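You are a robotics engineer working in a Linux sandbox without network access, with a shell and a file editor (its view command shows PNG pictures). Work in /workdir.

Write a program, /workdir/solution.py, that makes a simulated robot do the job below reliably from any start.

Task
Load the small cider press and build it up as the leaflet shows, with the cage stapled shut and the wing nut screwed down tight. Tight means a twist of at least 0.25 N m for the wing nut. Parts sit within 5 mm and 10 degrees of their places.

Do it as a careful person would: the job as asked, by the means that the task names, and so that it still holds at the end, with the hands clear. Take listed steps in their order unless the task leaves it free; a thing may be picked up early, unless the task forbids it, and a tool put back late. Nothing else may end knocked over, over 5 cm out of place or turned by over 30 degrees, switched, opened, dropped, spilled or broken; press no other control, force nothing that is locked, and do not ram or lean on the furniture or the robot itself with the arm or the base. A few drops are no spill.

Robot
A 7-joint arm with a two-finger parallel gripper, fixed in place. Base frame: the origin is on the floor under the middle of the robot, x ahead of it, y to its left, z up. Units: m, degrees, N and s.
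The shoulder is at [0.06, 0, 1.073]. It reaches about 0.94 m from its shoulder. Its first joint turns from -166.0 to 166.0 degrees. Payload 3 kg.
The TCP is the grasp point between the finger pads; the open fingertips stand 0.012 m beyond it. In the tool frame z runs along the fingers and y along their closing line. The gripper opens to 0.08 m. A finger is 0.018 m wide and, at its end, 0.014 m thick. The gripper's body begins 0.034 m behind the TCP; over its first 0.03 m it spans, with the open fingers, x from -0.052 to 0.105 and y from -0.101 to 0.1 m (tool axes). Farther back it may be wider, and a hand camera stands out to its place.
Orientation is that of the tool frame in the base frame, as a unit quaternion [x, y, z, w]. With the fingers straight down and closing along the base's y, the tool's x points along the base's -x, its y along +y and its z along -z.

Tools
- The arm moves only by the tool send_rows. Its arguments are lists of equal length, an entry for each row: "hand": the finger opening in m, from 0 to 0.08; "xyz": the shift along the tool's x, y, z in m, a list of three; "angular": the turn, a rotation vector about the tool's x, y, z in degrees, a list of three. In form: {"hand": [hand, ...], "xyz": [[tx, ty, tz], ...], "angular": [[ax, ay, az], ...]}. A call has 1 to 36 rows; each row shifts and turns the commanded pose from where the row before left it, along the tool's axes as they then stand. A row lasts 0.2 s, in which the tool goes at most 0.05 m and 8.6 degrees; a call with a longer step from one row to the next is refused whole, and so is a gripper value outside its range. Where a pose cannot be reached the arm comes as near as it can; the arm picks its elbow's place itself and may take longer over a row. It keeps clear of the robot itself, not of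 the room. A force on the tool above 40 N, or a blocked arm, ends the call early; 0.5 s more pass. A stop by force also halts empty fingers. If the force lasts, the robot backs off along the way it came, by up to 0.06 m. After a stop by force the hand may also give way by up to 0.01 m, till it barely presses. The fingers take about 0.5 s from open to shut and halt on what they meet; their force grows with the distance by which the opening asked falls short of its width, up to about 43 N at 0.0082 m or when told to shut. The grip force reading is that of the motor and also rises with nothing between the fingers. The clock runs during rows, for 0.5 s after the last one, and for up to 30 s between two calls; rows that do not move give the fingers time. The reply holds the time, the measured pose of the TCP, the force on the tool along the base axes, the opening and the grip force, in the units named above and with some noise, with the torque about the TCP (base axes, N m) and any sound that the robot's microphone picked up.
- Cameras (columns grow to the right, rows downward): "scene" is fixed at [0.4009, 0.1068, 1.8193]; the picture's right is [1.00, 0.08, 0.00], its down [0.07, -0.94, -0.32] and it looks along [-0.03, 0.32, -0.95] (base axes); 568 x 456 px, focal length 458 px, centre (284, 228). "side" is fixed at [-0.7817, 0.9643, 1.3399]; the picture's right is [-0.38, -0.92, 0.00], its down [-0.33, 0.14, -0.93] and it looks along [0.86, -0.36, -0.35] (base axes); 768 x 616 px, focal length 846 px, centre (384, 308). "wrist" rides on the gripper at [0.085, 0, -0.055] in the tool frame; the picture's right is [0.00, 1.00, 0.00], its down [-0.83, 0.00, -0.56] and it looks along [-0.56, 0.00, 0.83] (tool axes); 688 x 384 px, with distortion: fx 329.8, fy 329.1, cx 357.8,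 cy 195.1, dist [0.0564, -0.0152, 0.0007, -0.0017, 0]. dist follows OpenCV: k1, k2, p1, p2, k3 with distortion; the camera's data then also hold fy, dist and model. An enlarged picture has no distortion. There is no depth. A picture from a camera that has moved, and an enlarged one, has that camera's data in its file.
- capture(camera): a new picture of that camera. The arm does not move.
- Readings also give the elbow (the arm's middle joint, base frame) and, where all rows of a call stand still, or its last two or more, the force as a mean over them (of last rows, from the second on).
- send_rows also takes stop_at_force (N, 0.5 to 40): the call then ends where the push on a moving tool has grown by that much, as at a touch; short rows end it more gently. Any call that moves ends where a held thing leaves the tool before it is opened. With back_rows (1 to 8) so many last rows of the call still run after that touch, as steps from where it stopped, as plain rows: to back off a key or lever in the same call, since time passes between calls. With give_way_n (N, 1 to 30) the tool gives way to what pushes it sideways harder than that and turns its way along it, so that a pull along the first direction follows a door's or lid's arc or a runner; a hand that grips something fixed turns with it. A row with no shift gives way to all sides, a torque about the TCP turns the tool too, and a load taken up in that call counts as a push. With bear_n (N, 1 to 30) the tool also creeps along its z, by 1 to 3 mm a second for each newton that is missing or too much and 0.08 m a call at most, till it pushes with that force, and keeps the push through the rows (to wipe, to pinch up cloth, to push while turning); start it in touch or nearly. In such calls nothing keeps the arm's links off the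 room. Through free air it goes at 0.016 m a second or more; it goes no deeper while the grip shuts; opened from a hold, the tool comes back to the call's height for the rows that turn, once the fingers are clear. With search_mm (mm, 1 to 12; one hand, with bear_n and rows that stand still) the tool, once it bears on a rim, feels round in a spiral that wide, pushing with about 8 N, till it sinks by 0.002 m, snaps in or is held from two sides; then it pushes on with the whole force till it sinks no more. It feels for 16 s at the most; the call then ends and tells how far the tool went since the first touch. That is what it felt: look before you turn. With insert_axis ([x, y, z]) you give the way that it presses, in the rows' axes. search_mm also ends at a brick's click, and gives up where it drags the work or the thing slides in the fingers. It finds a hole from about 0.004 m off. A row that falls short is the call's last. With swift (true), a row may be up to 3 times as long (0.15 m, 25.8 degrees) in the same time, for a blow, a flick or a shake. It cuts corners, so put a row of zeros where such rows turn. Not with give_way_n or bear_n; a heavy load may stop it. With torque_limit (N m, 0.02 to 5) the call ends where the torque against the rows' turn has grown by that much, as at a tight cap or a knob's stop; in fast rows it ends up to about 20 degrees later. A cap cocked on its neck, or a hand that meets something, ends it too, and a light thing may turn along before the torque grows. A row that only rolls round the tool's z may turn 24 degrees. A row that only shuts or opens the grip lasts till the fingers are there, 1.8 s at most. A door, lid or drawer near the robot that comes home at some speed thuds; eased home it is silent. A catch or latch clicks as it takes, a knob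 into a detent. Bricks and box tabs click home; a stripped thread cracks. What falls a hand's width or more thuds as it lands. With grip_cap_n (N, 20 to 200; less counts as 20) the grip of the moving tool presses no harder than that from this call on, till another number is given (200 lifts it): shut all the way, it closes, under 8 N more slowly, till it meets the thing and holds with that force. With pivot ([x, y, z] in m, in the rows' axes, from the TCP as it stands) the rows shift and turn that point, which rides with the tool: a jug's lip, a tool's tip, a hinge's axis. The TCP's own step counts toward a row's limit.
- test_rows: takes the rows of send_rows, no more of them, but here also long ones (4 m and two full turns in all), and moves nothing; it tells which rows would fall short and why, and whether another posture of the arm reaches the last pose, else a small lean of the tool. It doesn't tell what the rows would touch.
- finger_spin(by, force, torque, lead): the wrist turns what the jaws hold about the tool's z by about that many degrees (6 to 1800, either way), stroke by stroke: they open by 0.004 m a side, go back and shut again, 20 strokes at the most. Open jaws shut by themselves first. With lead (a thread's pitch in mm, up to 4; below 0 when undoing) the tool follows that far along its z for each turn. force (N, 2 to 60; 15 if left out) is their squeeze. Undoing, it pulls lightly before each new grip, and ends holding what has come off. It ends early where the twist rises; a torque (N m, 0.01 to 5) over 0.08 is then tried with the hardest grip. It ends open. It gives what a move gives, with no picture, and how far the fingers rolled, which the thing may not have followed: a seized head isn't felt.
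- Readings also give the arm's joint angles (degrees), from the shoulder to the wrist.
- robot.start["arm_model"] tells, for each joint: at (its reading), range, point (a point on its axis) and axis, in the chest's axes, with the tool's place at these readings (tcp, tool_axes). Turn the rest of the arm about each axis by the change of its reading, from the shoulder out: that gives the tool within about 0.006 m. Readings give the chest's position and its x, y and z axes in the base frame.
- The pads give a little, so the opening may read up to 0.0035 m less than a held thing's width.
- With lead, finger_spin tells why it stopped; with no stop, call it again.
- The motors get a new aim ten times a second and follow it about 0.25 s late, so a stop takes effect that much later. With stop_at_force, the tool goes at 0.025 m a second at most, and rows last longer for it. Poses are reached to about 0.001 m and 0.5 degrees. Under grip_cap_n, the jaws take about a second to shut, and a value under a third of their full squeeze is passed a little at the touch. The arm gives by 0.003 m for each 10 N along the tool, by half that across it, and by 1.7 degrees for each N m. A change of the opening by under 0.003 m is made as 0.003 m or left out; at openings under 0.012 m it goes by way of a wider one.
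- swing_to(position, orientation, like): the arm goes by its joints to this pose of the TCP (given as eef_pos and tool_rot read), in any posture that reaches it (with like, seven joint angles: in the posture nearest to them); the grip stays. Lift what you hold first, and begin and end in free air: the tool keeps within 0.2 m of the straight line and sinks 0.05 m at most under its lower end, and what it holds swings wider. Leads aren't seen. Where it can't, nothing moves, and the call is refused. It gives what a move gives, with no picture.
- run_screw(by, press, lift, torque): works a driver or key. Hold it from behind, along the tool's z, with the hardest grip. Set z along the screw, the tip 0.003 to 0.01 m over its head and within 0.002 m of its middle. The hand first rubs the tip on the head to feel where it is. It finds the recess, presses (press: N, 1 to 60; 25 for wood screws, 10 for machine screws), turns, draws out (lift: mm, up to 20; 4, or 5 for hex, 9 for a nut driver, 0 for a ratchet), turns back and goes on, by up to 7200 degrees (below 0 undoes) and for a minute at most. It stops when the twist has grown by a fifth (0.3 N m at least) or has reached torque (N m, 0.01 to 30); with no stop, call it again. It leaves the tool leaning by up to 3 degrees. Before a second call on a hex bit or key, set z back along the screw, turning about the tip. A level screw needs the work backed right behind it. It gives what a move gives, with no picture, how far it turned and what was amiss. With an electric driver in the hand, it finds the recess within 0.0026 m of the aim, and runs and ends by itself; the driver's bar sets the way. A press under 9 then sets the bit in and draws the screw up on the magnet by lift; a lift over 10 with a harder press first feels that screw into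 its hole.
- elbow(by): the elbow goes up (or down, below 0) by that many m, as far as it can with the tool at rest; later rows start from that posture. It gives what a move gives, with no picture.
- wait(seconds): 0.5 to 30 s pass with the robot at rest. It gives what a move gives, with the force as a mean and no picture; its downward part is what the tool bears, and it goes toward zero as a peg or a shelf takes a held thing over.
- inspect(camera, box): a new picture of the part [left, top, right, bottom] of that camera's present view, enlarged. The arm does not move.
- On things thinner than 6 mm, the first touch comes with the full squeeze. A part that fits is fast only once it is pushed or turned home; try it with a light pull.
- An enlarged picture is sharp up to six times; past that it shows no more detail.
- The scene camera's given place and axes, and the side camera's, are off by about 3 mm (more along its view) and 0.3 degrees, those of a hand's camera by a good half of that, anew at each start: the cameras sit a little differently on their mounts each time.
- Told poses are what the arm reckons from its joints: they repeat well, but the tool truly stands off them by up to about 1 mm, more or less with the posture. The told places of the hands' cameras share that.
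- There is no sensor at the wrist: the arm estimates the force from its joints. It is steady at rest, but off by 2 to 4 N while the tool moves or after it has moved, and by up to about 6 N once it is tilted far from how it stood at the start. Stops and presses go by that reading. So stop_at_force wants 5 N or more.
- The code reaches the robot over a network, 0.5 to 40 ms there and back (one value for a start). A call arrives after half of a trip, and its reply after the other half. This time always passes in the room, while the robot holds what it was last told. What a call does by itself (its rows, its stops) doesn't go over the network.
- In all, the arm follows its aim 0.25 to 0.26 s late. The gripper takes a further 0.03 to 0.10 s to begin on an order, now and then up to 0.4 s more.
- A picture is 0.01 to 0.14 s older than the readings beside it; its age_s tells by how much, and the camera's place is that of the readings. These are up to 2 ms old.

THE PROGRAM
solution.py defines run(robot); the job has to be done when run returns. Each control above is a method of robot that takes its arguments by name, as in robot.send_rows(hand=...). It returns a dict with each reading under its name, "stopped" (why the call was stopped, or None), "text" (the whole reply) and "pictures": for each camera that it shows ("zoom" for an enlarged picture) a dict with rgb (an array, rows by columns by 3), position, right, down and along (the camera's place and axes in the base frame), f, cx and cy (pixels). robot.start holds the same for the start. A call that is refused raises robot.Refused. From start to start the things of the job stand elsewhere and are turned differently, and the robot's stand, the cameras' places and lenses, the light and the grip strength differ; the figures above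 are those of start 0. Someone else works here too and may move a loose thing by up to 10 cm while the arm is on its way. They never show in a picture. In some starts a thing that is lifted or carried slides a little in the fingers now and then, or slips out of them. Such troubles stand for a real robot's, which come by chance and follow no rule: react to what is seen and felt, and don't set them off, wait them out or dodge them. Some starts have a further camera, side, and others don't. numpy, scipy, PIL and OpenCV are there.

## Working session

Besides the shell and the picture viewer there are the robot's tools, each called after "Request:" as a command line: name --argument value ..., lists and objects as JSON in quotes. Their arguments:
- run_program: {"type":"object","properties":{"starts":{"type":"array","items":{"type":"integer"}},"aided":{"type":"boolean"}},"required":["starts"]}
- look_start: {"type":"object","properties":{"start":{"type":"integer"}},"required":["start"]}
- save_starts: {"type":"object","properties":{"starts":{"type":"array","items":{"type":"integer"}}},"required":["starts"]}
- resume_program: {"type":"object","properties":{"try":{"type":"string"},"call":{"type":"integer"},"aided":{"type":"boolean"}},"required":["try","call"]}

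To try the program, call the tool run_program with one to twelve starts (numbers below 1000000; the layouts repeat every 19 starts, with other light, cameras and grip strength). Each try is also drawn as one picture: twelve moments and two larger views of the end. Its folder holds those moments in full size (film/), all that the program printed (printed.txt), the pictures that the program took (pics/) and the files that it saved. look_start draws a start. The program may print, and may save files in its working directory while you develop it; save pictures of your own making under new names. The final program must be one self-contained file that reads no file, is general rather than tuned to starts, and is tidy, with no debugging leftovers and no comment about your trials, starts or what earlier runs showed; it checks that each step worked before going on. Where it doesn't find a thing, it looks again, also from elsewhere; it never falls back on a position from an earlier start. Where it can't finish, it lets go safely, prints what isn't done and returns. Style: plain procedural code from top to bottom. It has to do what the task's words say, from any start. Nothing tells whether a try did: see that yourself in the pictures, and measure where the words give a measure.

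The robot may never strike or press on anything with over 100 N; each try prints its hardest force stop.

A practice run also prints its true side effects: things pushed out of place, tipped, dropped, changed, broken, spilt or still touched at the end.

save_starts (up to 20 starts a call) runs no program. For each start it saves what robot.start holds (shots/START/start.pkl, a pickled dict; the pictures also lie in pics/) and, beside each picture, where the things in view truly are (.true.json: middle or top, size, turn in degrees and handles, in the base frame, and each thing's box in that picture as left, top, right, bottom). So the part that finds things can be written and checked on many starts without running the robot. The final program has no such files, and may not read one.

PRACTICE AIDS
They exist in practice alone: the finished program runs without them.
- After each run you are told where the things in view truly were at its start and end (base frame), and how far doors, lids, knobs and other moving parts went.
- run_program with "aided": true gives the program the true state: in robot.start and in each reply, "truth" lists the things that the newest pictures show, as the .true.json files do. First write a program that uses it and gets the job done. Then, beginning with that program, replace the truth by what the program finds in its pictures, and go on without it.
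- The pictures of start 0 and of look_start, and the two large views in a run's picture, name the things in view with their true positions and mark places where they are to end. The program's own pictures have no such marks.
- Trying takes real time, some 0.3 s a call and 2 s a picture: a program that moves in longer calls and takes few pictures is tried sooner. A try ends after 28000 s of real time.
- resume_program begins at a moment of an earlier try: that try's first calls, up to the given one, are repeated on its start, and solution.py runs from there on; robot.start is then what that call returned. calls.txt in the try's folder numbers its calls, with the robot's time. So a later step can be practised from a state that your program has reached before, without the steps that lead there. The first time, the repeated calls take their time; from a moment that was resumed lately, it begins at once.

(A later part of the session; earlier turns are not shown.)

```bash
cd /workdir && cat src/d_vision.py src/e_find.py
```

```text
# ---------------------------------------------------------------- pictures

def camera_pose(picture):
    pose = shift(*picture['position'])
    pose[:3, :3] = Rotation.from_matrix(np.c_[picture['right'], picture['down'], picture['along']]).as_matrix()
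    return pose


def make_view(w, camera, picture):
    """A picture with its camera's pose, put right by what is known of that camera's mount."""
    told = camera_pose(picture)
    view = dict(camera=camera, told=told, pose=told @ w['mount_error'][camera], f=picture['f'],
                centre=np.array([picture['cx'], picture['cy']]), rgb=picture['rgb'], hand=[],
                log=cv2.GaussianBlur(np.log(picture['rgb'].astype(np.float32) + 15), (0, 0), 0.7))
    if camera == 'wrist':
        view['tool'] = told @ inverse(w['mount'])
        view['hand'] = fingers(view['tool'], w['width'])
    return view


def project(view, points):
    local = apply(inverse(view['pose']), points)
    return view['centre'] + view['f'] * local[..., :2] / np.maximum(local[..., 2:], 1e-3)


def on_level(view, pixels, z):
    """Where the rays through some pixels meet the level z."""
    flat = (np.atleast_2d(pixels) - view['centre']) / view['f']
    rays = np.c_[flat, np.ones(len(flat))] @ view['pose'][:3, :3].T
    return view['pose'][:3, 3] + rays * (z - view['pose'][2, 3]) / np.minimum(rays[:, 2:], -1e-3)


def in_picture(view, pixels, border=3):
    return ((pixels > border) & (pixels < np.array(view['rgb'].shape[1::-1]) - border)).all(-1)


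def enlarge(w, camera, centre, width):
    """A new picture of a part of a camera's view, so many pixels wide."""
    size = np.array(w['lens'][camera]['rgb'].shape[1::-1])
    span = size * np.clip(width / size[0], 1 / 6, 1)
    corner = np.clip(centre - span / 2, 0, size - span)
    reply = w['robot'].inspect(camera=camera, box=[int(round(v)) for v in (*corner, *(corner + span))])
    return make_view(w, camera, reply['pictures']['zoom'])


def wrist_view(w, points=None, border=25):
    """A picture from the wrist, enlarged about some points if given."""
    lens = w['lens']['wrist']
    size = np.array(lens['rgb'].shape[1::-1])
    if points is None:
        return enlarge(w, 'wrist', size / 2, size[0])
    whole = dict(pose=w['tool'] @ w['mount'], f=lens['f'], centre=np.array([lens['cx'], lens['cy']]))
    pixels = np.clip(project(whole, points), 0, size)
    low, high = pixels.min(0) - border, pixels.max(0) + border
    return enlarge(w, 'wrist', (low + high) / 2, ((high - low) / size).max() * size[0])


def scene_view(w, points):
    """One sharp picture of the part of the scene camera's view that holds the points, joined from enlarged ones."""
    lens = w['lens']['scene']
    size = np.array(lens['rgb'].shape[1::-1])
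    whole = dict(pose=camera_pose(lens), f=lens['f'], centre=np.array([lens['cx'], lens['cy']]))
    pixels = np.clip(project(whole, points), 0, size)
    low, high = pixels.min(0), pixels.max(0)
    scale = (lens['position'][2] - BENCH) / lens['f'] / MM
    span = size / scale
    centre = (whole['centre'] - low) * scale
    joined = np.zeros((*((high - low) * scale).astype(int)[::-1], 3), np.uint8)
    columns, rows = (np.linspace(a + s / 2, b - s / 2, int(np.ceil((b - a) / (0.96 * s)))) for a, b, s in zip(low, high, span))
    for x in columns:
        for y in rows:
            tile = enlarge(w, 'scene', np.array([x, y]), span[0])
            k = lens['f'] * scale / tile['f']
            warp = np.c_[k * np.eye(2), centre - 0.5 - k * (tile['centre'] - 0.5)]
            cv2.warpAffine(tile['rgb'], warp, joined.shape[1::-1], joined, borderMode=cv2.BORDER_TRANSPARENT)
    return make_view(w, 'scene', dict(lens, rgb=joined, f=lens['f'] * scale, cx=centre[0], cy=centre[1]))


# ---------------------------------------------------------------- fitting shapes to edges

def hidden(points, eye, shape, pose):
    """Which points a shape hides from the eye."""
    back = inverse(pose)
    points, eye = apply(back, points), apply(back, eye)
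    rays = unit(eye - points)
    near = np.linalg.norm(np.cross(shape['middle'] - points, rays), axis=1) < shape['radius']
    out = np.zeros(len(points), bool)
    if near.any():
        slope = rays[near] @ shape['planes'][:, :3].T
        slope[np.abs(slope) < 1e-9] = 1e-9
        meet = -(points[near] @ shape['planes'][:, :3].T + shape['planes'][:, 3] + 1e-4) / slope
        enter = np.maximum.reduceat(np.where(slope < 0, meet, 0), shape['first'], axis=1)
        leave = np.minimum.reduceat(np.where(slope > 0, meet, 9), shape['first'], axis=1)
        out[near] = (np.maximum(enter, 0) < leave).any(1)
    return out


def seen_edges(view, shape, pose, others=(), most=700):
    """The edge samples of a shape that a view shows: points, pixels, normals in the picture, and which lie on an outline."""
    eye = view['pose'][:3, 3]
    rays = unit(apply(inverse(pose), eye) - shape['points'])
    left, right = (shape['left'] * rays).sum(1) > 0, (shape['right'] * rays).sum(1) > 0
    index = np.flatnonzero(((left ^ right) | (shape['sharp'] & left)) & (np.abs((shape['along'] * rays).sum(1)) < 0.9))
    index = index[in_picture(view, project(view, apply(pose, shape['points'][index])))]
    index = index[::1 + len(index) // most]
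    for other, other_pose in [(shape, pose), *others]:
        index = index[~hidden(apply(pose, shape['points'][index]), eye, other, other_pose)]
    points = apply(pose, shape['points'][index])
    pixels = project(view, points)
    along = unit(project(view, points + 1e-4 * shape['along'][index] @ pose[:3, :3].T) - pixels)
    return points, pixels, along[:, ::-1] * [-1, 1], (left ^ right)[index]


def nearest_edges(view, pixels, normals, spread):
    """Along each normal, the offset to the picture's nearest strong edge, and its strength from 0 to 1."""
    offsets = np.arange(-2.5 * spread - 1, 2.5 * spread + 1.01, 0.5)
    profile = 0
    for aside in (-1.5, 0, 1.5):
        places = (pixels + aside * normals[:, ::-1] * [-1, 1] - 0.5)[:, None] + offsets[:, None] * normals[:, None]
        profile = profile + cv2.remap(view['log'], places.astype(np.float32), None, cv2.INTER_LINEAR, borderMode=cv2.BORDER_REPLICATE) / 3
    slope = np.linalg.norm(profile[:, 2:] - profile[:, :-2], axis=2)
    before, here, after = slope[:, :-2], slope[:, 1:-1], slope[:, 2:]
    offsets = offsets[2:-2] + 0.25 * (before - after) / np.minimum(before - 2 * here + after, -1e-6)
    peaks = here * ((here >= before) & (here > after))
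    best = np.arange(len(pixels)), (peaks ** 2 / (peaks ** 2 + 0.15 ** 2) * np.exp(-0.5 * (offsets / spread) ** 2)).argmax(1)
    return offsets[best] * (peaks[best] > 0), peaks[best] ** 2 / (peaks[best] ** 2 + 0.06 ** 2)


def pixels_per_mm(view, point):
    return view['f'] * MM / np.linalg.norm(point - view['pose'][:3, 3])


def edge_terms(view, shape, pose, others, spread):
    """Edge points, the pixels that each goes along its normal per m that it moves, its offset and its weight."""
    points, pixels, normals, _ = seen_edges(view, shape, pose, others)
    if not len(points):
        return points, points, np.zeros(0), np.zeros(0)
    spread = max(1.3, spread * pixels_per_mm(view, points.mean(0)))
    offsets, strength = nearest_edges(view, pixels, normals, spread)
    local = apply(inverse(view['pose']), points)
    slopes = np.c_[normals, -(normals * local[:, :2]).sum(1) / local[:, 2]] * view['f'] / local[:, 2:]
    return points, slopes @ view['pose'][:3, :3].T, offsets, strength / (1 + (2 * offsets / spread) ** 2)


def motion_terms(points, slopes, frame):
    """Pixels per mm of shift and per degree of turn about the axes of a frame."""
    axes = frame[:3, :3]
    return np.c_[slopes @ axes * MM, np.radians(np.cross(points - frame[:3, 3], slopes) @ axes)]


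def nudge(change):
    return shift(*(change[:3] * MM)) @ turn(*change[3:])


ON_BENCH = np.array([30, 30, 0.01, 0.01, 0.01, 30])
SPREADS = (3, 2, 1.5, 1, 0.7, 0.5, 0.5)


def fit_motion(view, bodies, frame, freedom, others=(), spreads=SPREADS):
    """The motion that lays some bodies together on to the edges of a picture.

    The freedom tells how far they may shift (mm) and turn (degrees) along the
    axes of the frame, and the spreads how far (mm) edges are sought in each round.
    """
    motion, total, stiffness = np.eye(4), np.zeros(6), 4 / np.asarray(freedom, float) ** 2
    for spread in spreads:
        matrix, vector = np.diag(stiffness), -stiffness * total
        moved = [(shape, motion @ pose) for shape, pose in bodies]
        for i, (shape, pose) in enumerate(moved):
            points, slopes, offsets, weights = edge_terms(view, shape, pose, [*moved[:i], *moved[i + 1:], *others, *view['hand']], spread)
            terms = motion_terms(points, slopes, motion @ frame)
            matrix, vector = matrix + terms.T @ (terms * weights[:, None]), vector + terms.T @ (weights * offsets)
        change = np.linalg.solve(matrix, vector) * (1.3 if spread > 1 else 1)
        motion, total = motion @ frame @ nudge(change) @ inverse(frame), total + change
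    return motion


def fit(view, shape, pose, others=(), freedom=ON_BENCH, spreads=SPREADS):
    """The pose near a given one at which a shape lies on the edges of a picture."""
    return fit_motion(view, [(shape, pose)], shift(*apply(pose, shape['middle'])), freedom, others, spreads) @ pose


def edge_support(view, shape, pose, others=()):
    """From 0 to 1, how well a picture bears out a shape's outlines at a pose."""
    points, pixels, normals, outline = seen_edges(view, shape, pose, [*others, *view['hand']])
    if not outline.any():
        return 0.0
    tolerance = max(1.3, 0.6 * pixels_per_mm(view, points.mean(0)))
    offsets, strength = nearest_edges(view, pixels[outline], normals[outline], 1.5 * tolerance)
    return float((strength * np.exp(-0.5 * (offsets / tolerance) ** 2)).sum() / max(outline.sum(), 40))


def calibrate(views, press):
    """Fit the error of a camera's mount together with the place of the press. Returns both."""
    error, total = np.eye(4), np.zeros(12)
    stiffness = 10 / np.array([2, 2, 2, 0.2, 0.2, 0.2, *ON_BENCH]) ** 2
    for spread in (6, 5, 4, 3, 3, 2, 2, 1.5, 1.5, 1, 1, 1, 0.7, 0.7):
        matrix, vector = np.diag(stiffness), -stiffness * total
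        for view in views:
            view['pose'] = view['told'] @ error
            points, slopes, offsets, weights = edge_terms(view, SHAPES['press'], press, view['hand'], spread)
            terms = np.c_[-motion_terms(points, slopes, view['pose']), motion_terms(points, slopes, press)]
            matrix, vector = matrix + terms.T @ (terms * weights[:, None]), vector + terms.T @ (weights * offsets)
        change = np.linalg.solve(matrix, vector)
        error, press, total = error @ nudge(change[:6]), press @ nudge(change[6:]), total + change
    return error, press


# ---------------------------------------------------------------- finding things

# Log red/green, log green/blue and log green of each thing against the bench's wood: the mean and the spread.
COLOURS = {
    'press': ((0.75, -0.1, -0.8), (0.25, 0.12, 0.5)), 'plate': ((0.73, -0.12, -0.75), (0.22, 0.1, 0.4)),
    'leaflet': ((-0.19, -0.22, 0.5), (0.07, 0.08, 0.5)), 'nut': ((-0.2, -0.25, -0.95), (0.11, 0.13, 0.4)),
    'bundle': ((-0.02, 0.25, 0.42), (0.06, 0.07, 0.35)), 'cage': ((0.12, 0.13, -0.2), (0.08, 0.13, 0.5)),
    'block': ((0.21, 0.09, -0.3), (0.07, 0.09, 0.35)), 'board': ((0.065, 0.14, 0.1), (0.06, 0.06, 0.45)),
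    'holder': ((0, 0.125, 0.47), (0.05, 0.06, 0.3)), 'staple': ((0, 0.55, 0.5), (0.1, 0.15, 0.5)),
    'bench': ((0, 0.02, 0), (0.08, 0.08, 0.6)), 'iron': ((-0.2, -0.25, -1.15), (0.15, 0.18, 0.6)),
}
SYMMETRY = dict(plate=10, nut=180, block=180, holder=180, staple=180)


def likeness(view, kind):
    """From 0 to 1, how much each pixel has the colour of a kind of thing."""
    if 'tones' not in view:
        tones = view['log'] @ np.float32([[1, 0, 0], [-1, 1, 1], [0, -1, 0]])
        some = tones[::4, ::4].reshape(-1, 3)
        wood = some[(some[:, 0] > 0) & (some[:, 0] < 0.4) & (some[:, 1] > 0.12) & (some[:, 1] < 0.45)]
        view['tones'] = tones - np.median(wood if len(wood) > 50 else some, axis=0)
    mean, spread = np.float32(COLOURS[kind])
    return np.exp(-0.5 * (((view['tones'] - mean) / spread) ** 2).sum(2))


def bench_mask(view):
    """The hull of the largest wooden face in a picture."""
    wood = cv2.morphologyEx((likeness(view, 'bench') > 0.3).astype(np.uint8), cv2.MORPH_OPEN, np.ones((7, 7)))
    outlines = cv2.findContours(wood, cv2.RETR_EXTERNAL, cv2.CHAIN_APPROX_SIMPLE)[0]
    if view['camera'] == 'wrist' or not outlines:
        return np.ones_like(wood)
    return cv2.dilate(cv2.fillConvexPoly(wood * 0, cv2.convexHull(max(outlines, key=cv2.contourArea)), 1), np.ones((15, 15)))


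def silhouette(view, bodies):
    mask = np.zeros(view['rgb'].shape[:2], np.uint8)
    for shape, pose in bodies:
        for solid in shape['solids']:
            cv2.fillConvexPoly(mask, cv2.convexHull(np.clip(project(view, apply(pose, solid)), -9999, 9999).astype(np.int32)), 1)
    return mask > 0


def sample(image, pixels):
    return cv2.remap(image, (pixels - 0.5).astype(np.float32), None, cv2.INTER_LINEAR)


def edge_field(view):
    """The direction of the edges as a doubled angle, near 1 in length where they are strong."""
    if 'field' not in view:
        slope = (cv2.Sobel(view['log'], -1, 1, 0) + 1j * cv2.Sobel(view['log'], -1, 0, 1)) / 8
        field = (slope ** 2).sum(2) / ((np.abs(slope) ** 2).sum(2) + 0.045 ** 2)
        blur = 1.3 * max(1, pixels_per_mm(view, on_level(view, view['centre'], BENCH + 0.03)[0]))
        view['field'] = cv2.GaussianBlur(np.dstack([field.real, field.imag]).astype(np.float32), (0, 0), blur)
    return view['field']


def grid(reach, step):
    line = np.arange(-reach, reach + step / 2, step)
    return np.stack([*np.meshgrid(line, line), np.zeros((len(line), len(line)))], axis=2)


def shifts_within(reach, step):
    return grid(reach, step).reshape(-1, 3)


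def colour_spots(view, kind, centre, reach, others, count, height=None):
    """The places on the bench, about a centre, that have most of a thing's colour."""
    shape, step = SHAPES[kind], 4 * MM
    points = grid(reach, step) + [*centre[:2], BENCH + (0.7 * shape['high'][2] if height is None else height)]
    free, pixels = bench_mask(view) * ~silhouette(view, [*others, *view['hand']]), project(view, points)
    colour, edges = (cv2.GaussianBlur(sample(image * free, pixels), (0, 0), 0.25 * shape['radius'] / step)
                     for image in (likeness(view, kind), np.linalg.norm(edge_field(view), axis=2) ** 2))
    amount = colour * np.sqrt(edges)
    spots = []
    while len(spots) < count and amount.max() > 0.01:
        spots.append(points.reshape(-1, 3)[amount.argmax()])
        amount[np.linalg.norm(points - spots[-1], axis=2) < 0.7 * shape['radius']] = 0
    return spots


def match_edges(view, shape, poses, shifts, others=(), count=1):
    """Of all the poses with all the shifts, the few that lay most of a shape's edges on the picture's."""
    found, covered = [], silhouette(view, [*others, *view['hand']]).astype(np.float32)
    for pose in poses:
        points, _, normals, outline = seen_edges(view, shape, pose, most=220)
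        if len(points) > 10:
            pixels = project(view, shifts[:, None] + points)
            doubled = np.c_[normals[:, 0] ** 2 - normals[:, 1] ** 2, 2 * normals.prod(1)] * (0.5 + outline[:, None])
            field = sample(edge_field(view), pixels) * (1 - sample(covered, pixels))[..., None]
            marks = np.einsum('spk,pk->s', field, doubled) / (0.5 + outline).sum()
            found.append((marks.max(), shift(*shifts[marks.argmax()]) @ pose))
    return [pose for _, pose in sorted(found, key=lambda f: -f[0])[:count]]


def evidence(view, kind, pose, others=()):
    """From 0 to 1, how well a picture bears out a thing at a pose, by its outlines and its colour."""
    shape = SHAPES[kind]
    whole = silhouette(view, [(shape, pose)])
    seen = whole & ~silhouette(view, [*others, *view['hand']])
    if seen.sum() < max(30, 0.3 * whole.sum()):
        return 0.0
    mark = edge_support(view, shape, pose, others) * min(1, likeness(view, kind)[seen].mean() / 0.4)
    if kind == 'cage':
        eyes = apply(pose, np.vstack([level(circle(5.4, x, EYE_Y, 12), EYE_TOP) for x in (-EYE_X, EYE_X)]) * MM)
        mark *= 0.6 + sample(likeness(view, 'iron'), project(view, eyes)[None]).mean()
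    return mark


def search(view, kind, centre, reach, others, rests=(np.eye(4),)):
    """Where a thing of a kind most likely lies on the bench about a centre: (evidence, pose)."""
    shape = SHAPES[kind]
    shifts = shifts_within(0.45 * shape['radius'] + 0.006, 2.5 * MM)
    turns = np.arange(0, SYMMETRY.get(kind, 360), np.clip(0.4 / shape['radius'], 6, 10))
    best = 0.0, None
    for spot in colour_spots(view, kind, centre, reach, others, 5):
        for rest in rests:
            middle = apply(rest, shape['middle'])
            poses = [shift(*spot[:2], BENCH) @ turn(z=angle) @ shift(*-middle[:2]) @ rest for angle in turns]
            poses = [fit(view, shape, pose, others) for pose in match_edges(view, shape, poses, shifts, others, 3)]
            if kind == 'cage' and poses:
                poses += [fit(view, shape, poses[0] @ turn(z=angle), others) for angle in SLAT_ANGLES[[2, 3, 5, 6]]]
            found = [(evidence(view, kind, pose, others), pose) for pose in poses if clearance([(shape, pose)], others, 0) > -0.006]
            best = max([best, *found], key=lambda f: f[0])
        if best[0] > 0.6:
            break
    return best


def find_parts(view, kinds, centre, reach, others):
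    """Find things of these kinds. The surest are taken first, so that they don't distract from the rest."""
    found, missing = [], list(kinds)
    for needed in (0.5, 0.4, 0.3):
        for kind in list(missing):
            mark, pose = search(view, kind, centre, reach, others + [body(thing) for thing in found])
            if mark > needed:
                found.append(dict(kind=kind, pose=pose))
                missing.remove(kind)
    return found


def find_press(view, chain, centre, reach):
    """The press by its red tray, with its spout on the robot's side; None if the picture doesn't show it."""
    shape = SHAPES['press']
    for spot in colour_spots(view, 'press', centre, reach, [], 1, FLOOR * MM):
        poses = [shift(*spot[:2], BENCH) @ turn(z=angle) for angle in bearing(chain, spot)[0] - 90 + np.arange(-88, 89, 4)]
        pose = match_edges(view, shape, poses, shifts_within(0.02, 2.5 * MM))[0]
        pose = fit(view, shape, pose)
        if evidence(view, 'press', pose) > 0.2:
            return pose
    return None


def find_leaflet(view, press):
    """The leaflet that stands behind the press: (evidence, pose)."""
    shape, paper = SHAPES['leaflet'], cv2.GaussianBlur(likeness(view, 'leaflet'), (0, 0), 2)
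    along, up = np.linspace(-0.2, 0.2, 30), np.linspace(0.05, 0.6, 8)
    inside = np.vstack([level(np.c_[along, 0 * along + 0.006], 0.012), *[np.outer(up, [0, 0.135, 0.27]) + [x, 0, 0] for x in (-0.203, 0.203)]])
    outside = np.vstack([level(np.c_[along, 0 * along - 0.008], 0), *[np.outer(up, [0, 0.135, 0.27]) + [x, 0, 0] for x in (-0.219, 0.219)]])
    shifts = grid(0.3, 5 * MM)[40:100].reshape(-1, 3) @ press[:3, :3].T
    found = []
    for angle in range(-30, 31, 2):
        pose = press @ shift(y=0.2) @ turn(z=angle)
        marks = sum(sign * sample(paper, project(view, shifts[:, None] + apply(pose, points))).mean(1)
                    for sign, points in ((1, inside), (-1, outside)))
        found.append((marks.max(), shift(*shifts[marks.argmax()]) @ pose))
    mark, pose = max(found, key=lambda f: f[0])
    return mark, fit(view, shape, pose, spreads=(4, 3, 2))
```

```bash
cd /workdir && cat src/f_plan.py
```

```text
# ---------------------------------------------------------------- choosing grasps

ORDER = ('bundle', 'cage', 'staple', 'board', 'block', 'plate', 'nut')

# Where the parts go in the press: x and z in mm; a second one goes opposite the first.
PLACES = dict(bundle=(0, FLOOR), cage=(0, FLOOR), staple=(EYE_X, FLOOR + EYE_TOP), board=(0, FLOOR + 62),
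              block=(19.1, FLOOR + 94), plate=(0, FLOOR + 114), nut=(0, SPINDLE_TOP - 4))
COUNTS = dict(bundle=2, cage=2, staple=2, board=2, block=2, plate=1, nut=1)

# The way into the press, as offsets (mm) from the place. The hand stops at the first and looks.
WAYS_IN = dict(
    bundle=[(0, 6, 28), (0, 3, 14), (0, 0, 9)],
    cage=[(0, 8, 24), (0, 6, 16), (0, -2, 15), (0, -2, 7), (0, 0, 6.5)],
    staple=[(0, 0, 30), (0, 0, 24)],
    board=[(0, 4, 42), (0, 0, 34)],
    block=[(0, 0, 16), (0, 0, 9)],
    plate=[(0, 0, 57), (0, 0, 51)],
    nut=[(0, 0, 14), (0, 0, 8)])

# Where the fingers can hold a part: the point (mm), the direction of the pads' faces, the width (mm) and a cost.
HOLDS = dict(
    bundle=[((0, 31, 52), 0, 46, 0)] + [((x, 30.5, 56), 0, 45, 0.3) for x in (-19, 19)],
    cage=[((*spun(np.array([0, 61.2]), a), 86), a, 9, abs(a) / 40) for a in SLAT_ANGLES[1:-1]],
    staple=[((0, 0, 16), 0, 28, 0), ((0, 0, 22.5), 90, 10, 0.5)],
    board=[((x, 25, 32), 0, 14, abs(x) / 50) for x in (-32, -19.3, 0, 19.3, 32)] + [((0, 25, 44.7), 90, 16, 3)],
    block=[((0, y, 19.5), 90, 18, abs(y) / 50) for y in (-38, -30, -21, 0, 21, 30, 38)],
    plate=[((0, 0, 22.5), a, 28, 0) for a in range(0, 180, 20)],
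    nut=[((0, 0, 14), 0, 26, 0), ((0, 0, 19), 90, 58, 1.5)])
LEANS = (0, 9, -9, 17, -17, 24, -24, 31, -31, 38, -38, 45, -45, 52, 60)
TIPS = [(0, angle) for angle in (0, 4, -4, 8, -8, 12, -12)]
SKEWS = TIPS[:5] + [(angle, 0) for angle in (20, -20, 35, -35, 48, -48, 58, -58)]
FIRST_ROLL, LAST_ROLL = -160, 100  # of the last joint, in screwing


def places_of(w, kind):
    x, z = PLACES[kind]
    return [w['press']['pose'] @ turn(z=180 * side) @ shift(x * MM, 0, z * MM) for side in range(COUNTS[kind])]


def free_places(w, kind):
    taken = [middle_of(thing) for thing in w['things'] if thing['kind'] == kind and thing.get('placed')]
    return [place for place in places_of(w, kind)
            if all(np.linalg.norm(apply(place, SHAPES[kind]['middle']) - point) > 0.015 for point in taken)]


def loose(w, kinds=ORDER):
    return [thing for thing in w['things'] if thing['kind'] in kinds and not thing.get('placed')]


def in_press(w, thing):
    return np.linalg.norm((middle_of(thing) - w['press']['pose'][:3, 3])[:2]) < 0.082


def twins(kind, pose):
    """The poses in which a part looks the same."""
    return [pose @ turn(z=angle) for angle in range(0, 360, max(30, SYMMETRY.get(kind, 360)))]


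def grasps_of(w, kind):
    """All grasps of a kind of part, in its frame, the cheapest first. A cage half should be seen along its longer side."""
    if kind not in w['grasps']:
        shape, grasps = SHAPES[kind], []
        for (point, yaw, width, cost), flip, lean in product(HOLDS[kind], (0, 180), LEANS):
            pose = tool_pose(np.array(point) * MM, yaw + flip, lean)
            behind = max(0, (pose[:3, 3] - shape['middle']) @ turn(z=yaw + flip)[:3, 0]) * (kind == 'cage')
            if clearance(gripper(pose, (width + 5) * MM), [(shape, np.eye(4))]) > 0.0004:
                grasps.append(dict(pose=pose, width=width * MM, lean=lean, cost=cost + abs(lean) / 70 + 0.15 * (lean < 0) + behind / 0.008))
        w['grasps'][kind] = sorted(grasps, key=lambda grasp: grasp['cost'])
    return w['grasps'][kind]


def column_room(bodies, obstacles, least, most):
    """The least gap, up to most, that some bodies have on a way straight up; it stops at one under the least."""
    for height in (0, 0.02, 0.05, 0.09, 0.01, 0.035, 0.07, 0.12):
        most = clearance([(shape, raised(pose, height)) for shape, pose in bodies], obstacles, most)
        if most < least:
            break
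    return most


def tightness(w, tool, opening, obstacles):
    """0 where the arm has ample room to come straight down to a pose, more where it has less, and infinite where it can't."""
    if lowest([(HAND, tool)]) < 0.006 or lowest(fingers(tool, opening)) < 0.0008:
        return np.inf
    stretches = [wrist_distance(w['chain'], raised(tool, height)) for height in (0, 0.1, 0.2)]
    if max(stretches[:2]) > REACH:
        return np.inf
    hand_room = column_room([(HAND, tool)], obstacles, 0.003, 0.009)
    if hand_room < 0.003:
        return np.inf
    finger_room = column_room(fingers(tool, opening), obstacles, 0.0006, 0.003)
    joints = posture(w['chain'], tool)
    if finger_room < 0.0006 or joints is None or arm_clearance(w['chain'], joints, obstacles, 0.005) < 0.005:
        return np.inf
    above = posture(w['chain'], raised(tool, 0.07))
    if above is None or abs(above[6] - joints[6]) > 45:
        return np.inf
    return ((0.009 - hand_room) / 0.004 + (0.003 - finger_room) / 0.002 + max(0, max(stretches) - 0.69) / 0.03
            + max(0, 25 - joints[5]) / 12 + max(0, abs(joints[6] + 45) - 140) / 30)


def way_out(w, thing, pose, tool, width):
    """The level shift that a part needs before it can be lifted straight up, or None."""
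    if thing['kind'] == 'staple' or in_press(w, thing):
        return np.zeros(3)
    obstacles, part = obstacles_of(w, [thing]), [(SHAPES[thing['kind']], pose)]
    least = min(clearance([(part[0][0], raised(pose, 0.002))], obstacles, 0.002), 0.002) - 0.0005
    if column_room([(part[0][0], raised(pose, 0.004))], obstacles, least, 0.002) >= least:
        return np.zeros(3)
    outward = bearing_from(w['press']['pose'], apply(pose, part[0][0]['middle']))
    for length in (0.01, 0.02, 0.035):
        for angle in (0, 40, -40, 80, -80):
            aside = length * turn(z=outward + angle)[:3, 0]
            ways = [[(shape, shift(*(share * aside + [0, 0, 0.002])) @ p) for shape, p in part + gripper(tool, width)] for share in (0.3, 0.65, 1)]
            if all(clearance(bodies, obstacles, 0.002) >= least for bodies in ways) and column_room(ways[-1], obstacles, 0.003, 0.003) >= 0.003:
                return aside
    return None


def bearing_from(pose, point):
    return np.degrees(np.arctan2(point[1] - pose[1, 3], point[0] - pose[0, 3]))


def gripped(thing, grasp, skew):
    """A part's pose once the fingers have closed on it, turning and tipping it by the two angles of the skew."""
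    tool = thing['pose'] @ grasp['pose']
    tip = turn(*skew[1] * np.cross(tool[:3, 1], [0, 0, 1]))
    return shift(*tool[:3, 3]) @ turn(z=skew[0]) @ tip @ shift(*-tool[:3, 3]) @ thing['pose']


def tool_for(pick):
    return gripped(pick['thing'], pick['grasp'], pick['skew']) @ pick['grasp']['pose']


def cost_of_skew(skew):
    return abs(skew[0]) / 12 + abs(skew[1]) / 3


def pick_option(w, thing, grasp, skew=(0, 0)):
    """How to pick a part up by a grasp, or None."""
    tool = gripped(thing, grasp, skew) @ grasp['pose']
    if wrist_distance(w['chain'], tool) > REACH:
        return None
    pose, obstacles = gripped(thing, grasp, (skew[0], 0)), obstacles_of(w, [thing])
    angle = np.radians(abs(skew[0]) + abs(skew[1]))
    for spare, cost in ((0.014, 0), (0.006, 0.6)):
        opening = max(grasp['width'] / np.cos(angle) + 0.02 * np.tan(angle) + spare, 0.014)
        if opening > 0.08 or clearance(gripper(tool, opening), [body(thing)], 0.002) < 0.0003:
            continue
        cost += tightness(w, tool, opening, obstacles) + cost_of_skew(skew)
        swept = [(SHAPES[thing['kind']], gripped(thing, grasp, (share * skew[0], 0))) for share in (0.33, 0.67, 1) if skew[0]]
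        if np.isfinite(cost) and clearance(swept, obstacles, 0.002) >= 0.002:
            aside = way_out(w, thing, pose, tool, grasp['width'])
            if aside is not None:
                return dict(thing=thing, grasp=grasp, skew=skew, opening=opening, aside=aside, cost=cost + grasp['cost'])
    return None


def release_opening(width):
    return max(width + 0.004, 0.013)


def set_down_pose(w, kind, place):
    """Where a part is let go. The second bundle stands off to leave room for a finger; its cage half pushes it home."""
    second = any(thing['kind'] == kind and thing.get('placed') for thing in w['things'])
    return place @ shift(y=dict(bundle=1.5 if second else 0.5, board=0.5).get(kind, 0) * MM)


def cost_of_placing(w, thing, grasp, goal):
    """How tight it is to put a part at a goal in the press by a grasp."""
    kind, obstacles, opening = thing['kind'], obstacles_of(w, [thing]), release_opening(grasp['width'])
    pose = set_down_pose(w, kind, goal)
    cost = tightness(w, pose @ grasp['pose'], opening, obstacles)
    aside = pose @ shift(y=WAYS_IN[kind][0][1] * MM, z=0.01)
    return max(cost, tightness(w, aside @ grasp['pose'], grasp['width'], obstacles)) if np.isfinite(cost) else cost


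def best_goal(w, thing, grasp, places, start):
    """The cheapest (cost, goal) at which a part, coming from the tool pose start, can be put into one of the places."""
    kind, best = thing['kind'], (np.inf, None)
    for goal in (twin for place in places for twin in twins(kind, place)):
        cost = cost_of_placing(w, thing, grasp, goal)
        if cost < best[0]:
            tool = set_down_pose(w, kind, goal) @ grasp['pose']
            turning = abs(state_of(w['chain'], tool, posture(w['chain'], tool))[3] - start[3]) / PER_DEGREE
            cost += turning / 600 + turning ** 2 * abs(grasp['lean']) / 1.5e6
            if kind == 'nut':
                cost += abs(posture(w['chain'], tool)[6] - FIRST_ROLL) / 100 - turning / 600
            best = min(best, (cost, goal), key=lambda b: b[0])
    return best


def plan_direct(w, things, places, skews=((0, 0),)):
    """The best way to take one of some parts straight to one of the places, or None."""
    kind, best = things[0]['kind'], None
    for skew, grasp, thing in product(skews, grasps_of(w, kind), things):
        if (best and grasp['cost'] + cost_of_skew(skew) + 0.3 >= best['cost']) or (kind == 'nut' and grasp['lean']):
            continue
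        pick = pick_option(w, thing, grasp, skew)
        if pick and (best is None or pick['cost'] < best['cost']):
            tool = tool_for(pick)
            pick['cost'] += best_goal(w, thing, grasp, places, state_of(w['chain'], tool, posture(w['chain'], tool)))[0]
            if pick['cost'] < (best['cost'] if best else np.inf):
                best = pick
    return best


def best_pick(w, thing, enough=0.0):
    """The best way to pick a part up at all, or None; the search ends at one that costs no more than enough."""
    best = None
    for skew, grasp in product(SKEWS, grasps_of(w, thing['kind'])):
        if best is None or enough < best['cost'] > grasp['cost'] + cost_of_skew(skew):
            pick = pick_option(w, thing, grasp, skew)
            if pick and (best is None or pick['cost'] < best['cost']):
                best = pick
    return best


def best_placings(w, thing, places):
    """The few cheapest (cost, grasp) for putting a part into the press, wherever it comes from."""
    found = []
    for grasp in grasps_of(w, thing['kind']):
        if len(found) > 3 and grasp['cost'] > found[3][0]:
            break
        if thing['kind'] != 'nut' or not grasp['lean']:
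            cost = grasp['cost'] + min(cost_of_placing(w, thing, grasp, twin) for place in places for twin in twins(thing['kind'], place)[:2])
            found = sorted(found + [(cost, grasp)] * bool(np.isfinite(cost)), key=lambda f: f[0])
    return [(cost, grasp) for cost, grasp in found[:4] if cost < found[0][0] + 1]


def built_up_to(w, kind):
    """The world as it will be when it is the turn of a kind of part."""
    done = ORDER[:ORDER.index(kind)]
    things = [thing for thing in w['things'] if thing['kind'] not in done]
    return dict(w, things=things + [dict(kind=k, pose=place, placed=True) for k in done for place in places_of(w, k)])


def spot_on_bench(w, thing, grasp_pose, width):
    """A free pose on the bench at which a part can be set down, and from which it is well taken to the press; or None."""
    kind, shape, chain = thing['kind'], SHAPES[thing['kind']], w['chain']
    later, obstacles = built_up_to(w, kind), obstacles_of(w, [thing])
    later['things'] = [other for other in later['things'] if other is not thing]
    placings = best_placings(later, thing, free_places(w, kind))
    now = w['tool'] @ thing['in_hand'] if thing is w['held'] else thing['pose']
    choices = []
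    for point in shifts_within(0.6, 0.035) + w['press']['pose'][:3, 3]:
        radius, from_press = bearing(chain, point)[1], np.linalg.norm(point - w['press']['pose'][:3, 3])
        if 0.42 < radius < 0.76 and from_press > 0.2 and cv2.pointPolygonTest(w['bench'], point[:2], True) > shape['radius'] - 0.02:
            for angle in range(0, 360, 20):
                pose = shift(*point) @ turn(z=yaw_of(now) + angle) @ shift(*-shape['middle'][:2])
                choices.append((3 * np.linalg.norm(pose[:2, 3] - now[:2, 3]) + 4 * abs(radius - 0.58) + abs(wrap(angle)) / 200, pose))
    best = np.inf, None
    for cost, pose in sorted(choices, key=lambda c: c[0]):
        if cost > best[0] - 1:
            break
        if clearance([(shape, pose)], obstacles, 0.035) >= 0.035:
            picks = [(placing - grasp['cost'], pick_option(later, dict(kind=kind, pose=pose), grasp)) for placing, grasp in placings]
            cost += min([placing + pick['cost'] - placings[0][0] for placing, pick in picks if pick], default=np.inf)
            if cost < best[0]:
                cost += tightness(w, pose @ grasp_pose, width + 0.012, obstacles)
                best = min(best, (cost, pose), key=lambda c: c[0])
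    return best[1]
```

```bash
cd /workdir && cat src/g_look.py src/h_handle.py src/i_run.py
```

```text
# ---------------------------------------------------------------- looking

LOOSE = ('plate', 'bundle', 'bundle', 'holder', 'board', 'board', 'cage', 'cage', 'block', 'block', 'nut')


def require(done, what):
    if not done:
        raise RuntimeError(what)


def scene_aim(w):
    lens = w['lens']['scene']
    return lens['position'] + lens['along'] * (BENCH - lens['position'][2]) / lens['along'][2]


def park(w):
    """Take the arm out of the scene camera's view of the bench."""
    middle = bearing(w['chain'], scene_aim(w))[0]
    azimuth = middle - 100 * (1 if middle > 0 else -1)
    return travel(w, tool_pose(apply(shift(*w['chain']['points'][0]) @ turn(z=azimuth), [0.42, 0, 0.08]), azimuth + 180))


def look_at(w, point, distance, choices):
    """Aim the wrist camera at a point, by the first of some (yaw from the robot's line, lean) that it can reach."""
    for yaw, lean in choices:
        tool = tool_pose([0, 0, 0], bearing(w['chain'], point)[0] + yaw, lean)
        tool[:3, 3] = point - apply(tool @ w['mount'], [0, 0, distance])
        if posture(w['chain'], tool) is not None and clearance(gripper(tool, 0.08), obstacles_of(w)) > 0.017 and travel(w, tool):
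            return True
    return False


def staples_in(holder):
    return [holder @ shift(0, y * MM, 26 * MM) for y in (-28, 28)]


def measure_press(w):
    """Look at the press from three sides, to place it exactly and to learn how the wrist camera sits."""
    shape, press, views = SHAPES['press'], w['press']['pose'], []
    for yaw in (90, 180, 270):
        if look_at(w, apply(press, [0, 0, 0.08]), 0.33, [(yaw, 15), (yaw, 0), (yaw + 0.3 * (180 - yaw), 0)]):
            views.append(wrist_view(w, apply(press, shape['corners'])))
    require(len(views) > 1, 'the press cannot be looked at')
    press = match_edges(views[1], shape, [press], shifts_within(0.018, MM))[0]
    w['mount_error']['wrist'], press = calibrate(views, press)
    require(min(edge_support(view, shape, press) for view in views) > 0.5, 'the press is not where it was seen')
    correction = shift(*(press - w['press']['pose'])[:3, 3])
    told = camera_pose(w['lens']['scene'])
    w['mount_error']['scene'] = inverse(told) @ correction @ told
    for thing in w['things']:
        thing['pose'] = correction @ thing['pose']
    w['press']['pose'] = press


def survey(w):
    """Find the press, the leaflet and the parts."""
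    park(w)
    view = scene_view(w, scene_aim(w) + level(circle(0.62), 0))
    press = find_press(view, w['chain'], scene_aim(w), 0.5)
    require(press is not None, 'the press is not to be seen')
    w['press'] = dict(kind='press', pose=press)
    w['things'] = [w['press'], dict(kind='leaflet', pose=find_leaflet(view, press)[1])]
    w['things'] += find_parts(view, LOOSE, press[:3, 3], 0.62, obstacles_of(w))
    w['things'] += [dict(kind='staple', pose=pose) for thing in w['things'] if thing['kind'] == 'holder' for pose in staples_in(thing['pose'])]
    w['bench'] = cv2.convexHull(np.float32(np.vstack([apply(pose, shape['corners']) for shape, pose in obstacles_of(w)])[:, :2]))
    measure_press(w)


def others_in_view(w, thing):
    """All that may hide a thing, with what the hand holds."""
    return obstacles_of(w, [thing]) + (carried(w, w['tool'])[3:] if thing is not w['held'] else [])


def refit(w, view, thing, reach=0.008):
    """Place a thing anew if the picture shows it near its last place. Returns how well it does, or 0."""
    shape, others = SHAPES[thing['kind']], others_in_view(w, thing)
    centre = shift(*middle_of(thing))
    turned = [centre @ turn(z=angle) @ inverse(centre) @ thing['pose'] for angle in (-6, -3, 0, 3, 6)]
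    poses = [thing['pose'], *match_edges(view, shape, turned, shifts_within(reach, max(MM, reach / 14)), others, 2)]
    poses = [fit(view, shape, pose, others) for pose in poses]
    mark, pose = max(((edge_support(view, shape, pose, others), pose) for pose in poses), key=lambda f: f[0])
    if mark < 0.45:
        return 0
    thing['pose'] = pose
    return mark


def find_near(w, view, thing):
    """Place a loose thing by a wrist picture, also if it has been moved. One that isn't in it is marked as lost."""
    last = thing['pose']
    mark = refit(w, view, thing, 0.008 if in_press(w, thing) else 0.025)
    if mark < 0.7 and thing['kind'] != 'staple' and not in_press(w, thing):
        others = others_in_view(w, thing)
        found, pose = search(view, thing['kind'], apply(last, SHAPES[thing['kind']]['middle']), 0.14, others)
        if found > max(0.5, 1.1 * evidence(view, thing['kind'], thing['pose'], others)):
            thing['pose'], mark = pose, found
    thing['lost'] = mark < 0.5
    return not thing['lost']


def look_round(w):
    require(False, 'lost')


def see_hold(w, view):
    """Find how the held part sits in the fingers. Returns whether the picture shows it there.

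    Its distance from the camera is the least sure, so that is left as it was unless it has clearly changed.
    """
    held, tool = w['held'], view['tool']
    shape, last = SHAPES[held['kind']], tool @ held['in_hand']
    poses = [last]
    for _ in range(2):
        poses = [fit_motion(view, [(shape, pose)], tool, (5, 0.7, 5, 1.5, 8, 2)) @ pose for pose in poses]
        mark, best = max(((edge_support(view, shape, pose), pose) for pose in poses), key=lambda f: f[0])
        if mark > 0.7:
            break
        slides = shifts_within(0.012, 1.5 * MM)[:, [0, 2, 1]] @ tool[:3, :3].T
        poses = [best, *match_edges(view, shape, [tool @ turn(y=angle) @ held['in_hand'] for angle in range(-24, 25, 4)], slides, count=4)]
    if apart(best @ inverse(held['in_hand']), tool)[0] < 0.002:
        best = fit_motion(view, [(shape, last)], tool @ turn(y=-42), (5, 0.7, 0.03, 1.5, 8, 2)) @ last
    if mark > 0.4:
        held['in_hand'] = inverse(tool) @ best
    return mark > 0.4


def see_press(w, view, kind=None):
    """Move the press, with all that is in it, to where this picture shows it: the arm's own error differs with its posture.

    Then the parts of a kind in it, if one is given, are placed one by one.
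    """
    group = [thing for thing in w['things'] if thing is w['press'] or thing.get('placed')]
    motion = fit_motion(view, [body(thing) for thing in group], w['press']['pose'], (0.5, 0.5, 0.01, 0.01, 0.01, 0.01),
                        carried(w, w['tool'])[3:], (1.5, 1, 0.7, 0.5))
    for thing in group:
        thing['pose'] = motion @ thing['pose']
    for thing in group:
        if thing['kind'] == kind:
            thing['pose'] = fit(view, *body(thing), others_in_view(w, thing), (0.5, 0.5, 0.01, 0.01, 0.01, 0.5), (1.5, 1, 0.7, 0.5))


# ---------------------------------------------------------------- picking up and setting down

GRIP = dict(bundle=25)
RESTS_ON = dict(staple='cage', board='cage', block='board')
NUDGES = [(0, 0, 0), (0, 0, 0), (2, 0, 0), (-2, 0, 0), (0, -2, 0), (0, 2, 0)]


def rise(w, height):
    """Go straight up, with care while the fingers are still beside something."""
    top = raised(w['aim'], height)
    return move(w, [raised(w['aim'], min(height, 0.025))], 0.006, stop_at_force=15) and (height <= 0.025 or move(w, [top], 0.02))


def holding(w):
    """Whether the fingers still hold their part. If they don't, it is taken as lost below them."""
    thing = w['held']
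    if thing and w['width'] < 0.4 * thing['width']:
        pose = w['tool'] @ thing['in_hand']
        thing.update(pose=shift(*pose[:2, 3], BENCH) @ turn(z=yaw_of(pose)), lost=True)
        w['held'] = None
        set_fingers(w, 0.03)
    return w['held'] is not None


def reach_for(w, pick):
    """Bring the open fingers round a part, looking twice on the way. Returns False if it has moved or something is in the way."""
    thing, planned = pick['thing'], tool_for(pick)
    if not travel(w, raised(planned, 0.07)):
        pick['grasp']['cost'] += 2
        return False
    set_fingers(w, pick['opening'])
    for height in (0.028, 0):
        if not find_near(w, wrist_view(w), thing):
            return False
        distance, angle = apart(planned, tool_for(pick))
        if distance > 0.007 or angle > 7:
            return False
        if not move(w, [raised(tool_for(pick), max(height, 0.022)), raised(tool_for(pick), height)], 0.005, stop_at_force=12):
            pick['grasp']['cost'] += 2
            return False
    settle(w)
    return True


def pick_up(w, pick):
    """Grip a part and lift it. Returns False, with empty fingers, if that fails."""
    thing, grasp = pick['thing'], pick['grasp']
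    if reach_for(w, pick):
        set_fingers(w, 0, grip_cap_n=GRIP.get(thing['kind'], 200))
        if abs(w['width'] - grasp['width']) < 0.005:
            thing.update(in_hand=inverse(w['tool']) @ gripped(thing, grasp, pick['skew']), width=w['width'], placed=False)
            thing['in_hand'][1, 3] = inverse(grasp['pose'])[1, 3]
            w['held'] = thing
            way = [shift(*pick['aside'] * share) @ raised(w['aim'], 0.003) for share in (0, 1)]
            move(w, way + [raised(way[-1], 0.03)], 0.006)
            if holding(w):
                see_hold(w, wrist_view(w))
            return holding(w)
        grasp['cost'] += 1
        set_fingers(w, pick['opening'])
    rise(w, max(0.005, tool_for(pick)[2, 3] + 0.07 - w['aim'][2, 3]))
    return False


def adapted(w, kind, goal):
    """A part's goal in the press, made to suit the parts that it rests on as they were seen."""
    poses = [inverse(goal) @ thing['pose'] for thing in w['things'] if thing['kind'] == RESTS_ON.get(kind) and thing.get('placed')]
    if kind in ('staple', 'block'):
        x, y = (EYE_X, EYE_Y) if kind == 'staple' else (PLACES['block'][0], 25)
        ends = [min(apply(pose, np.array([[-x, y, 0], [x, y, 0]]) * MM), key=lambda p: abs(p[0])) for pose in poses]
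        low, high = sorted(ends, key=lambda p: p[1])
        middle, (across, along, _) = (low + high) / 2, high - low
        return goal @ shift(middle[0], middle[1] * (kind == 'staple')) @ turn(z=-np.degrees(np.arctan2(across, along)))
    if kind == 'board':
        cage = min(poses, key=lambda pose: abs(yaw_of(pose)))
        return goal @ shift(0.7 * cage[0, 3], 0.5 * cage[1, 3] + 0.5 * MM)
    return set_down_pose(w, kind, goal)


def lower(w, goal_now, way, at_press):
    """Carry the held part along a way in, to the pose that goal_now gives, till it bears.

    Where it bears too soon, it is lifted, looked at and tried again a little
    to one side. Returns whether it got all the way down.
    """
    thing = w['held']

    def tool_at(offset, nudge=(0, 0, 0)):
        return goal_now() @ shift(*np.add(offset, nudge) * MM) @ inverse(thing['in_hand'])

    for nudge in NUDGES:
        for _ in range(3):
            if not (travel(w, tool_at(way[0])) and holding(w)):
                return False
            view = wrist_view(w)
            if not see_hold(w, view):
                return False
            if at_press:
                see_press(w, view, RESTS_ON.get(thing['kind']))
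            distance, angle = apart(w['aim'], tool_at(way[0]))
            if distance < 0.006 and angle < 6:
                break
        top = tool_at(way[0])
        if clearance([(HAND, tool_at((0, 0, 0)))], obstacles_of(w)) < 0.001:
            return False
        if move(w, [tool_at(offset, nudge) for offset in way], 0.004, stop_at_force=10):
            settle(w)
            move(w, [tool_at((0, 0, -3), nudge)], 0.0025, stop_at_force=8)
        if not holding(w):
            return False
        above = (w['tool'] - tool_at((0, 0, 0)))[2, 3]
        print(thing['kind'], 'down', round(above / MM, 1))
        if above < 0.0033:
            return True
        move(w, [raised(w['aim'], 0.004), top], 0.005, stop_at_force=15)
    return False


def let_go(w):
    """Open the fingers a little and take the hand up."""
    thing = w['held']
    thing['pose'], w['held'] = w['tool'] @ thing['in_hand'], None
    set_fingers(w, release_opening(w['width']))
    rise(w, 0.07)


def put_on_bench(w, spot):
    """Set the held part down at a pose outside the press. Returns whether the hand is empty."""
    thing = w['held']
    if lower(w, lambda: spot, WAYS_IN['staple'] if thing['kind'] == 'staple' else [(0, 0, 22), (0, 0, 6)], False):
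        let_go(w)
        thing['pose'] = spot
        find_near(w, wrist_view(w), thing)
    return not holding(w)


def put_in_press(w, grasp):
    """Put the held part into a free place and see that it sits there. Returns whether the hand is empty."""
    thing, kind = w['held'], w['held']['kind']
    distance, angle = apart(grasp['pose'], inverse(thing['in_hand']))
    held_by = grasp if distance < 0.003 and angle < 4.5 else dict(grasp, pose=inverse(thing['in_hand']))
    goal = best_goal(w, thing, held_by, free_places(w, kind), state_of(w['chain'], w['aim'], w['joints']))[1]
    if goal is None:
        return False
    place = inverse(w['press']['pose']) @ goal
    if not lower(w, lambda: adapted(w, kind, w['press']['pose'] @ place), WAYS_IN[kind], True):
        grasp['cost'] += 1
        return not holding(w)
    if kind == 'nut':
        screw_down(w)
        return True
    let_go(w)
    thing.update(pose=adapted(w, kind, w['press']['pose'] @ place), placed=True)
    view = wrist_view(w)
    see_press(w, view)
    thing['lost'] = not refit(w, view, thing)
    thing['placed'] = not thing['lost'] and sits_at(thing, w['press']['pose'] @ place)
    error = inverse(w['press']['pose'] @ place) @ thing['pose']
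    print(kind, thing['placed'], (error[:3, 3] / MM).round(1), round(yaw_of(error), 1))
    return True


def sits_at(thing, place):
    middle = apply(place, SHAPES[thing['kind']]['middle'])
    turned = abs(wrap(yaw_of(thing['pose']) - yaw_of(place))) * (thing['kind'] != 'plate')
    return np.linalg.norm(middle_of(thing) - middle) < 0.0036 and turned < 6


# ---------------------------------------------------------------- the wing nut

def screw_down(w):
    w['held']['placed'] = True


# ---------------------------------------------------------------- the job

def shift_part(w, pick, spot=None):
    """Pick a part up and put it into the press, or at a spot on the bench if one is given or the press won't take it."""
    thing, origin = pick['thing'], pick['thing']['pose']
    if not pick_up(w, pick) or (spot is None and put_in_press(w, pick['grasp'])):
        return
    thing['moves'] = thing.get('moves', 0) + 1
    if spot is not None and put_on_bench(w, spot):
        return
    spot = None if thing['kind'] == 'staple' else spot_on_bench(w, thing, inverse(thing['in_hand']), w['width'])
    require(put_on_bench(w, origin if spot is None else spot), f"a {thing['kind']} cannot be set down")


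def move_aside(w, thing, most=np.inf):
    """Move a part to where it is better taken from, if there is a pick that costs no more than most. Returns whether there is."""
    pick = best_pick(w, thing, 1.5)
    spot = spot_on_bench(w, thing, pick['grasp']['pose'], pick['grasp']['width']) if pick and pick['cost'] <= most else None
    if spot is not None:
        shift_part(w, pick, spot)
    return spot is not None


def next_step(w, kind):
    """Do one thing towards putting a part of this kind into the press."""
    for thing in loose(w, ORDER[3:]) if kind in ORDER[:2] else []:
        near = np.linalg.norm((middle_of(thing) - w['press']['pose'][:3, 3])[:2]) < 0.33
        if near and not best_pick(built_up_to(w, thing['kind']), thing, 8) and move_aside(w, thing):
            return
    things, places = loose(w, [kind]), free_places(w, kind)
    pick = plan_direct(w, things, places, TIPS if kind == 'staple' else TIPS[:1])
    if pick and kind != 'staple' and pick['cost'] > 3 and not pick['thing'].get('moves'):
        needless = pick['cost'] - best_placings(w, pick['thing'], places)[0][0]
        if needless > 2.5 and move_aside(w, pick['thing'], needless - 2):
            return
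    if pick:
        shift_part(w, pick)
    else:
        things.sort(key=lambda thing: thing.get('moves', 0))
        require(kind != 'staple' and any(move_aside(w, thing) for thing in things), f'no {kind} can be reached')


def build(w):
    for kind in ORDER:
        for _ in range(14):
            if any(thing.get('lost') for thing in w['things']):
                look_round(w)
            if not free_places(w, kind):
                break
            next_step(w, kind)
        require(not free_places(w, kind), f'a {kind} is not in its place')


def new_world(robot):
    start = robot.start
    w = dict(robot=robot, chain=arm_chain(start), lens=start['pictures'], things=[], grasps={}, held=None, opening=0.08,
             mount_error=dict(scene=np.eye(4), wrist=np.eye(4)))
    read_arm(w, start)
    w.update(aim=w['tool'], mount=inverse(w['tool']) @ camera_pose(start['pictures']['wrist']))
    return w


def run(robot):
    w = new_world(robot)
    try:
        survey(w)
        build(w)
    except RuntimeError as trouble:
        print('Not done:', trouble)
```

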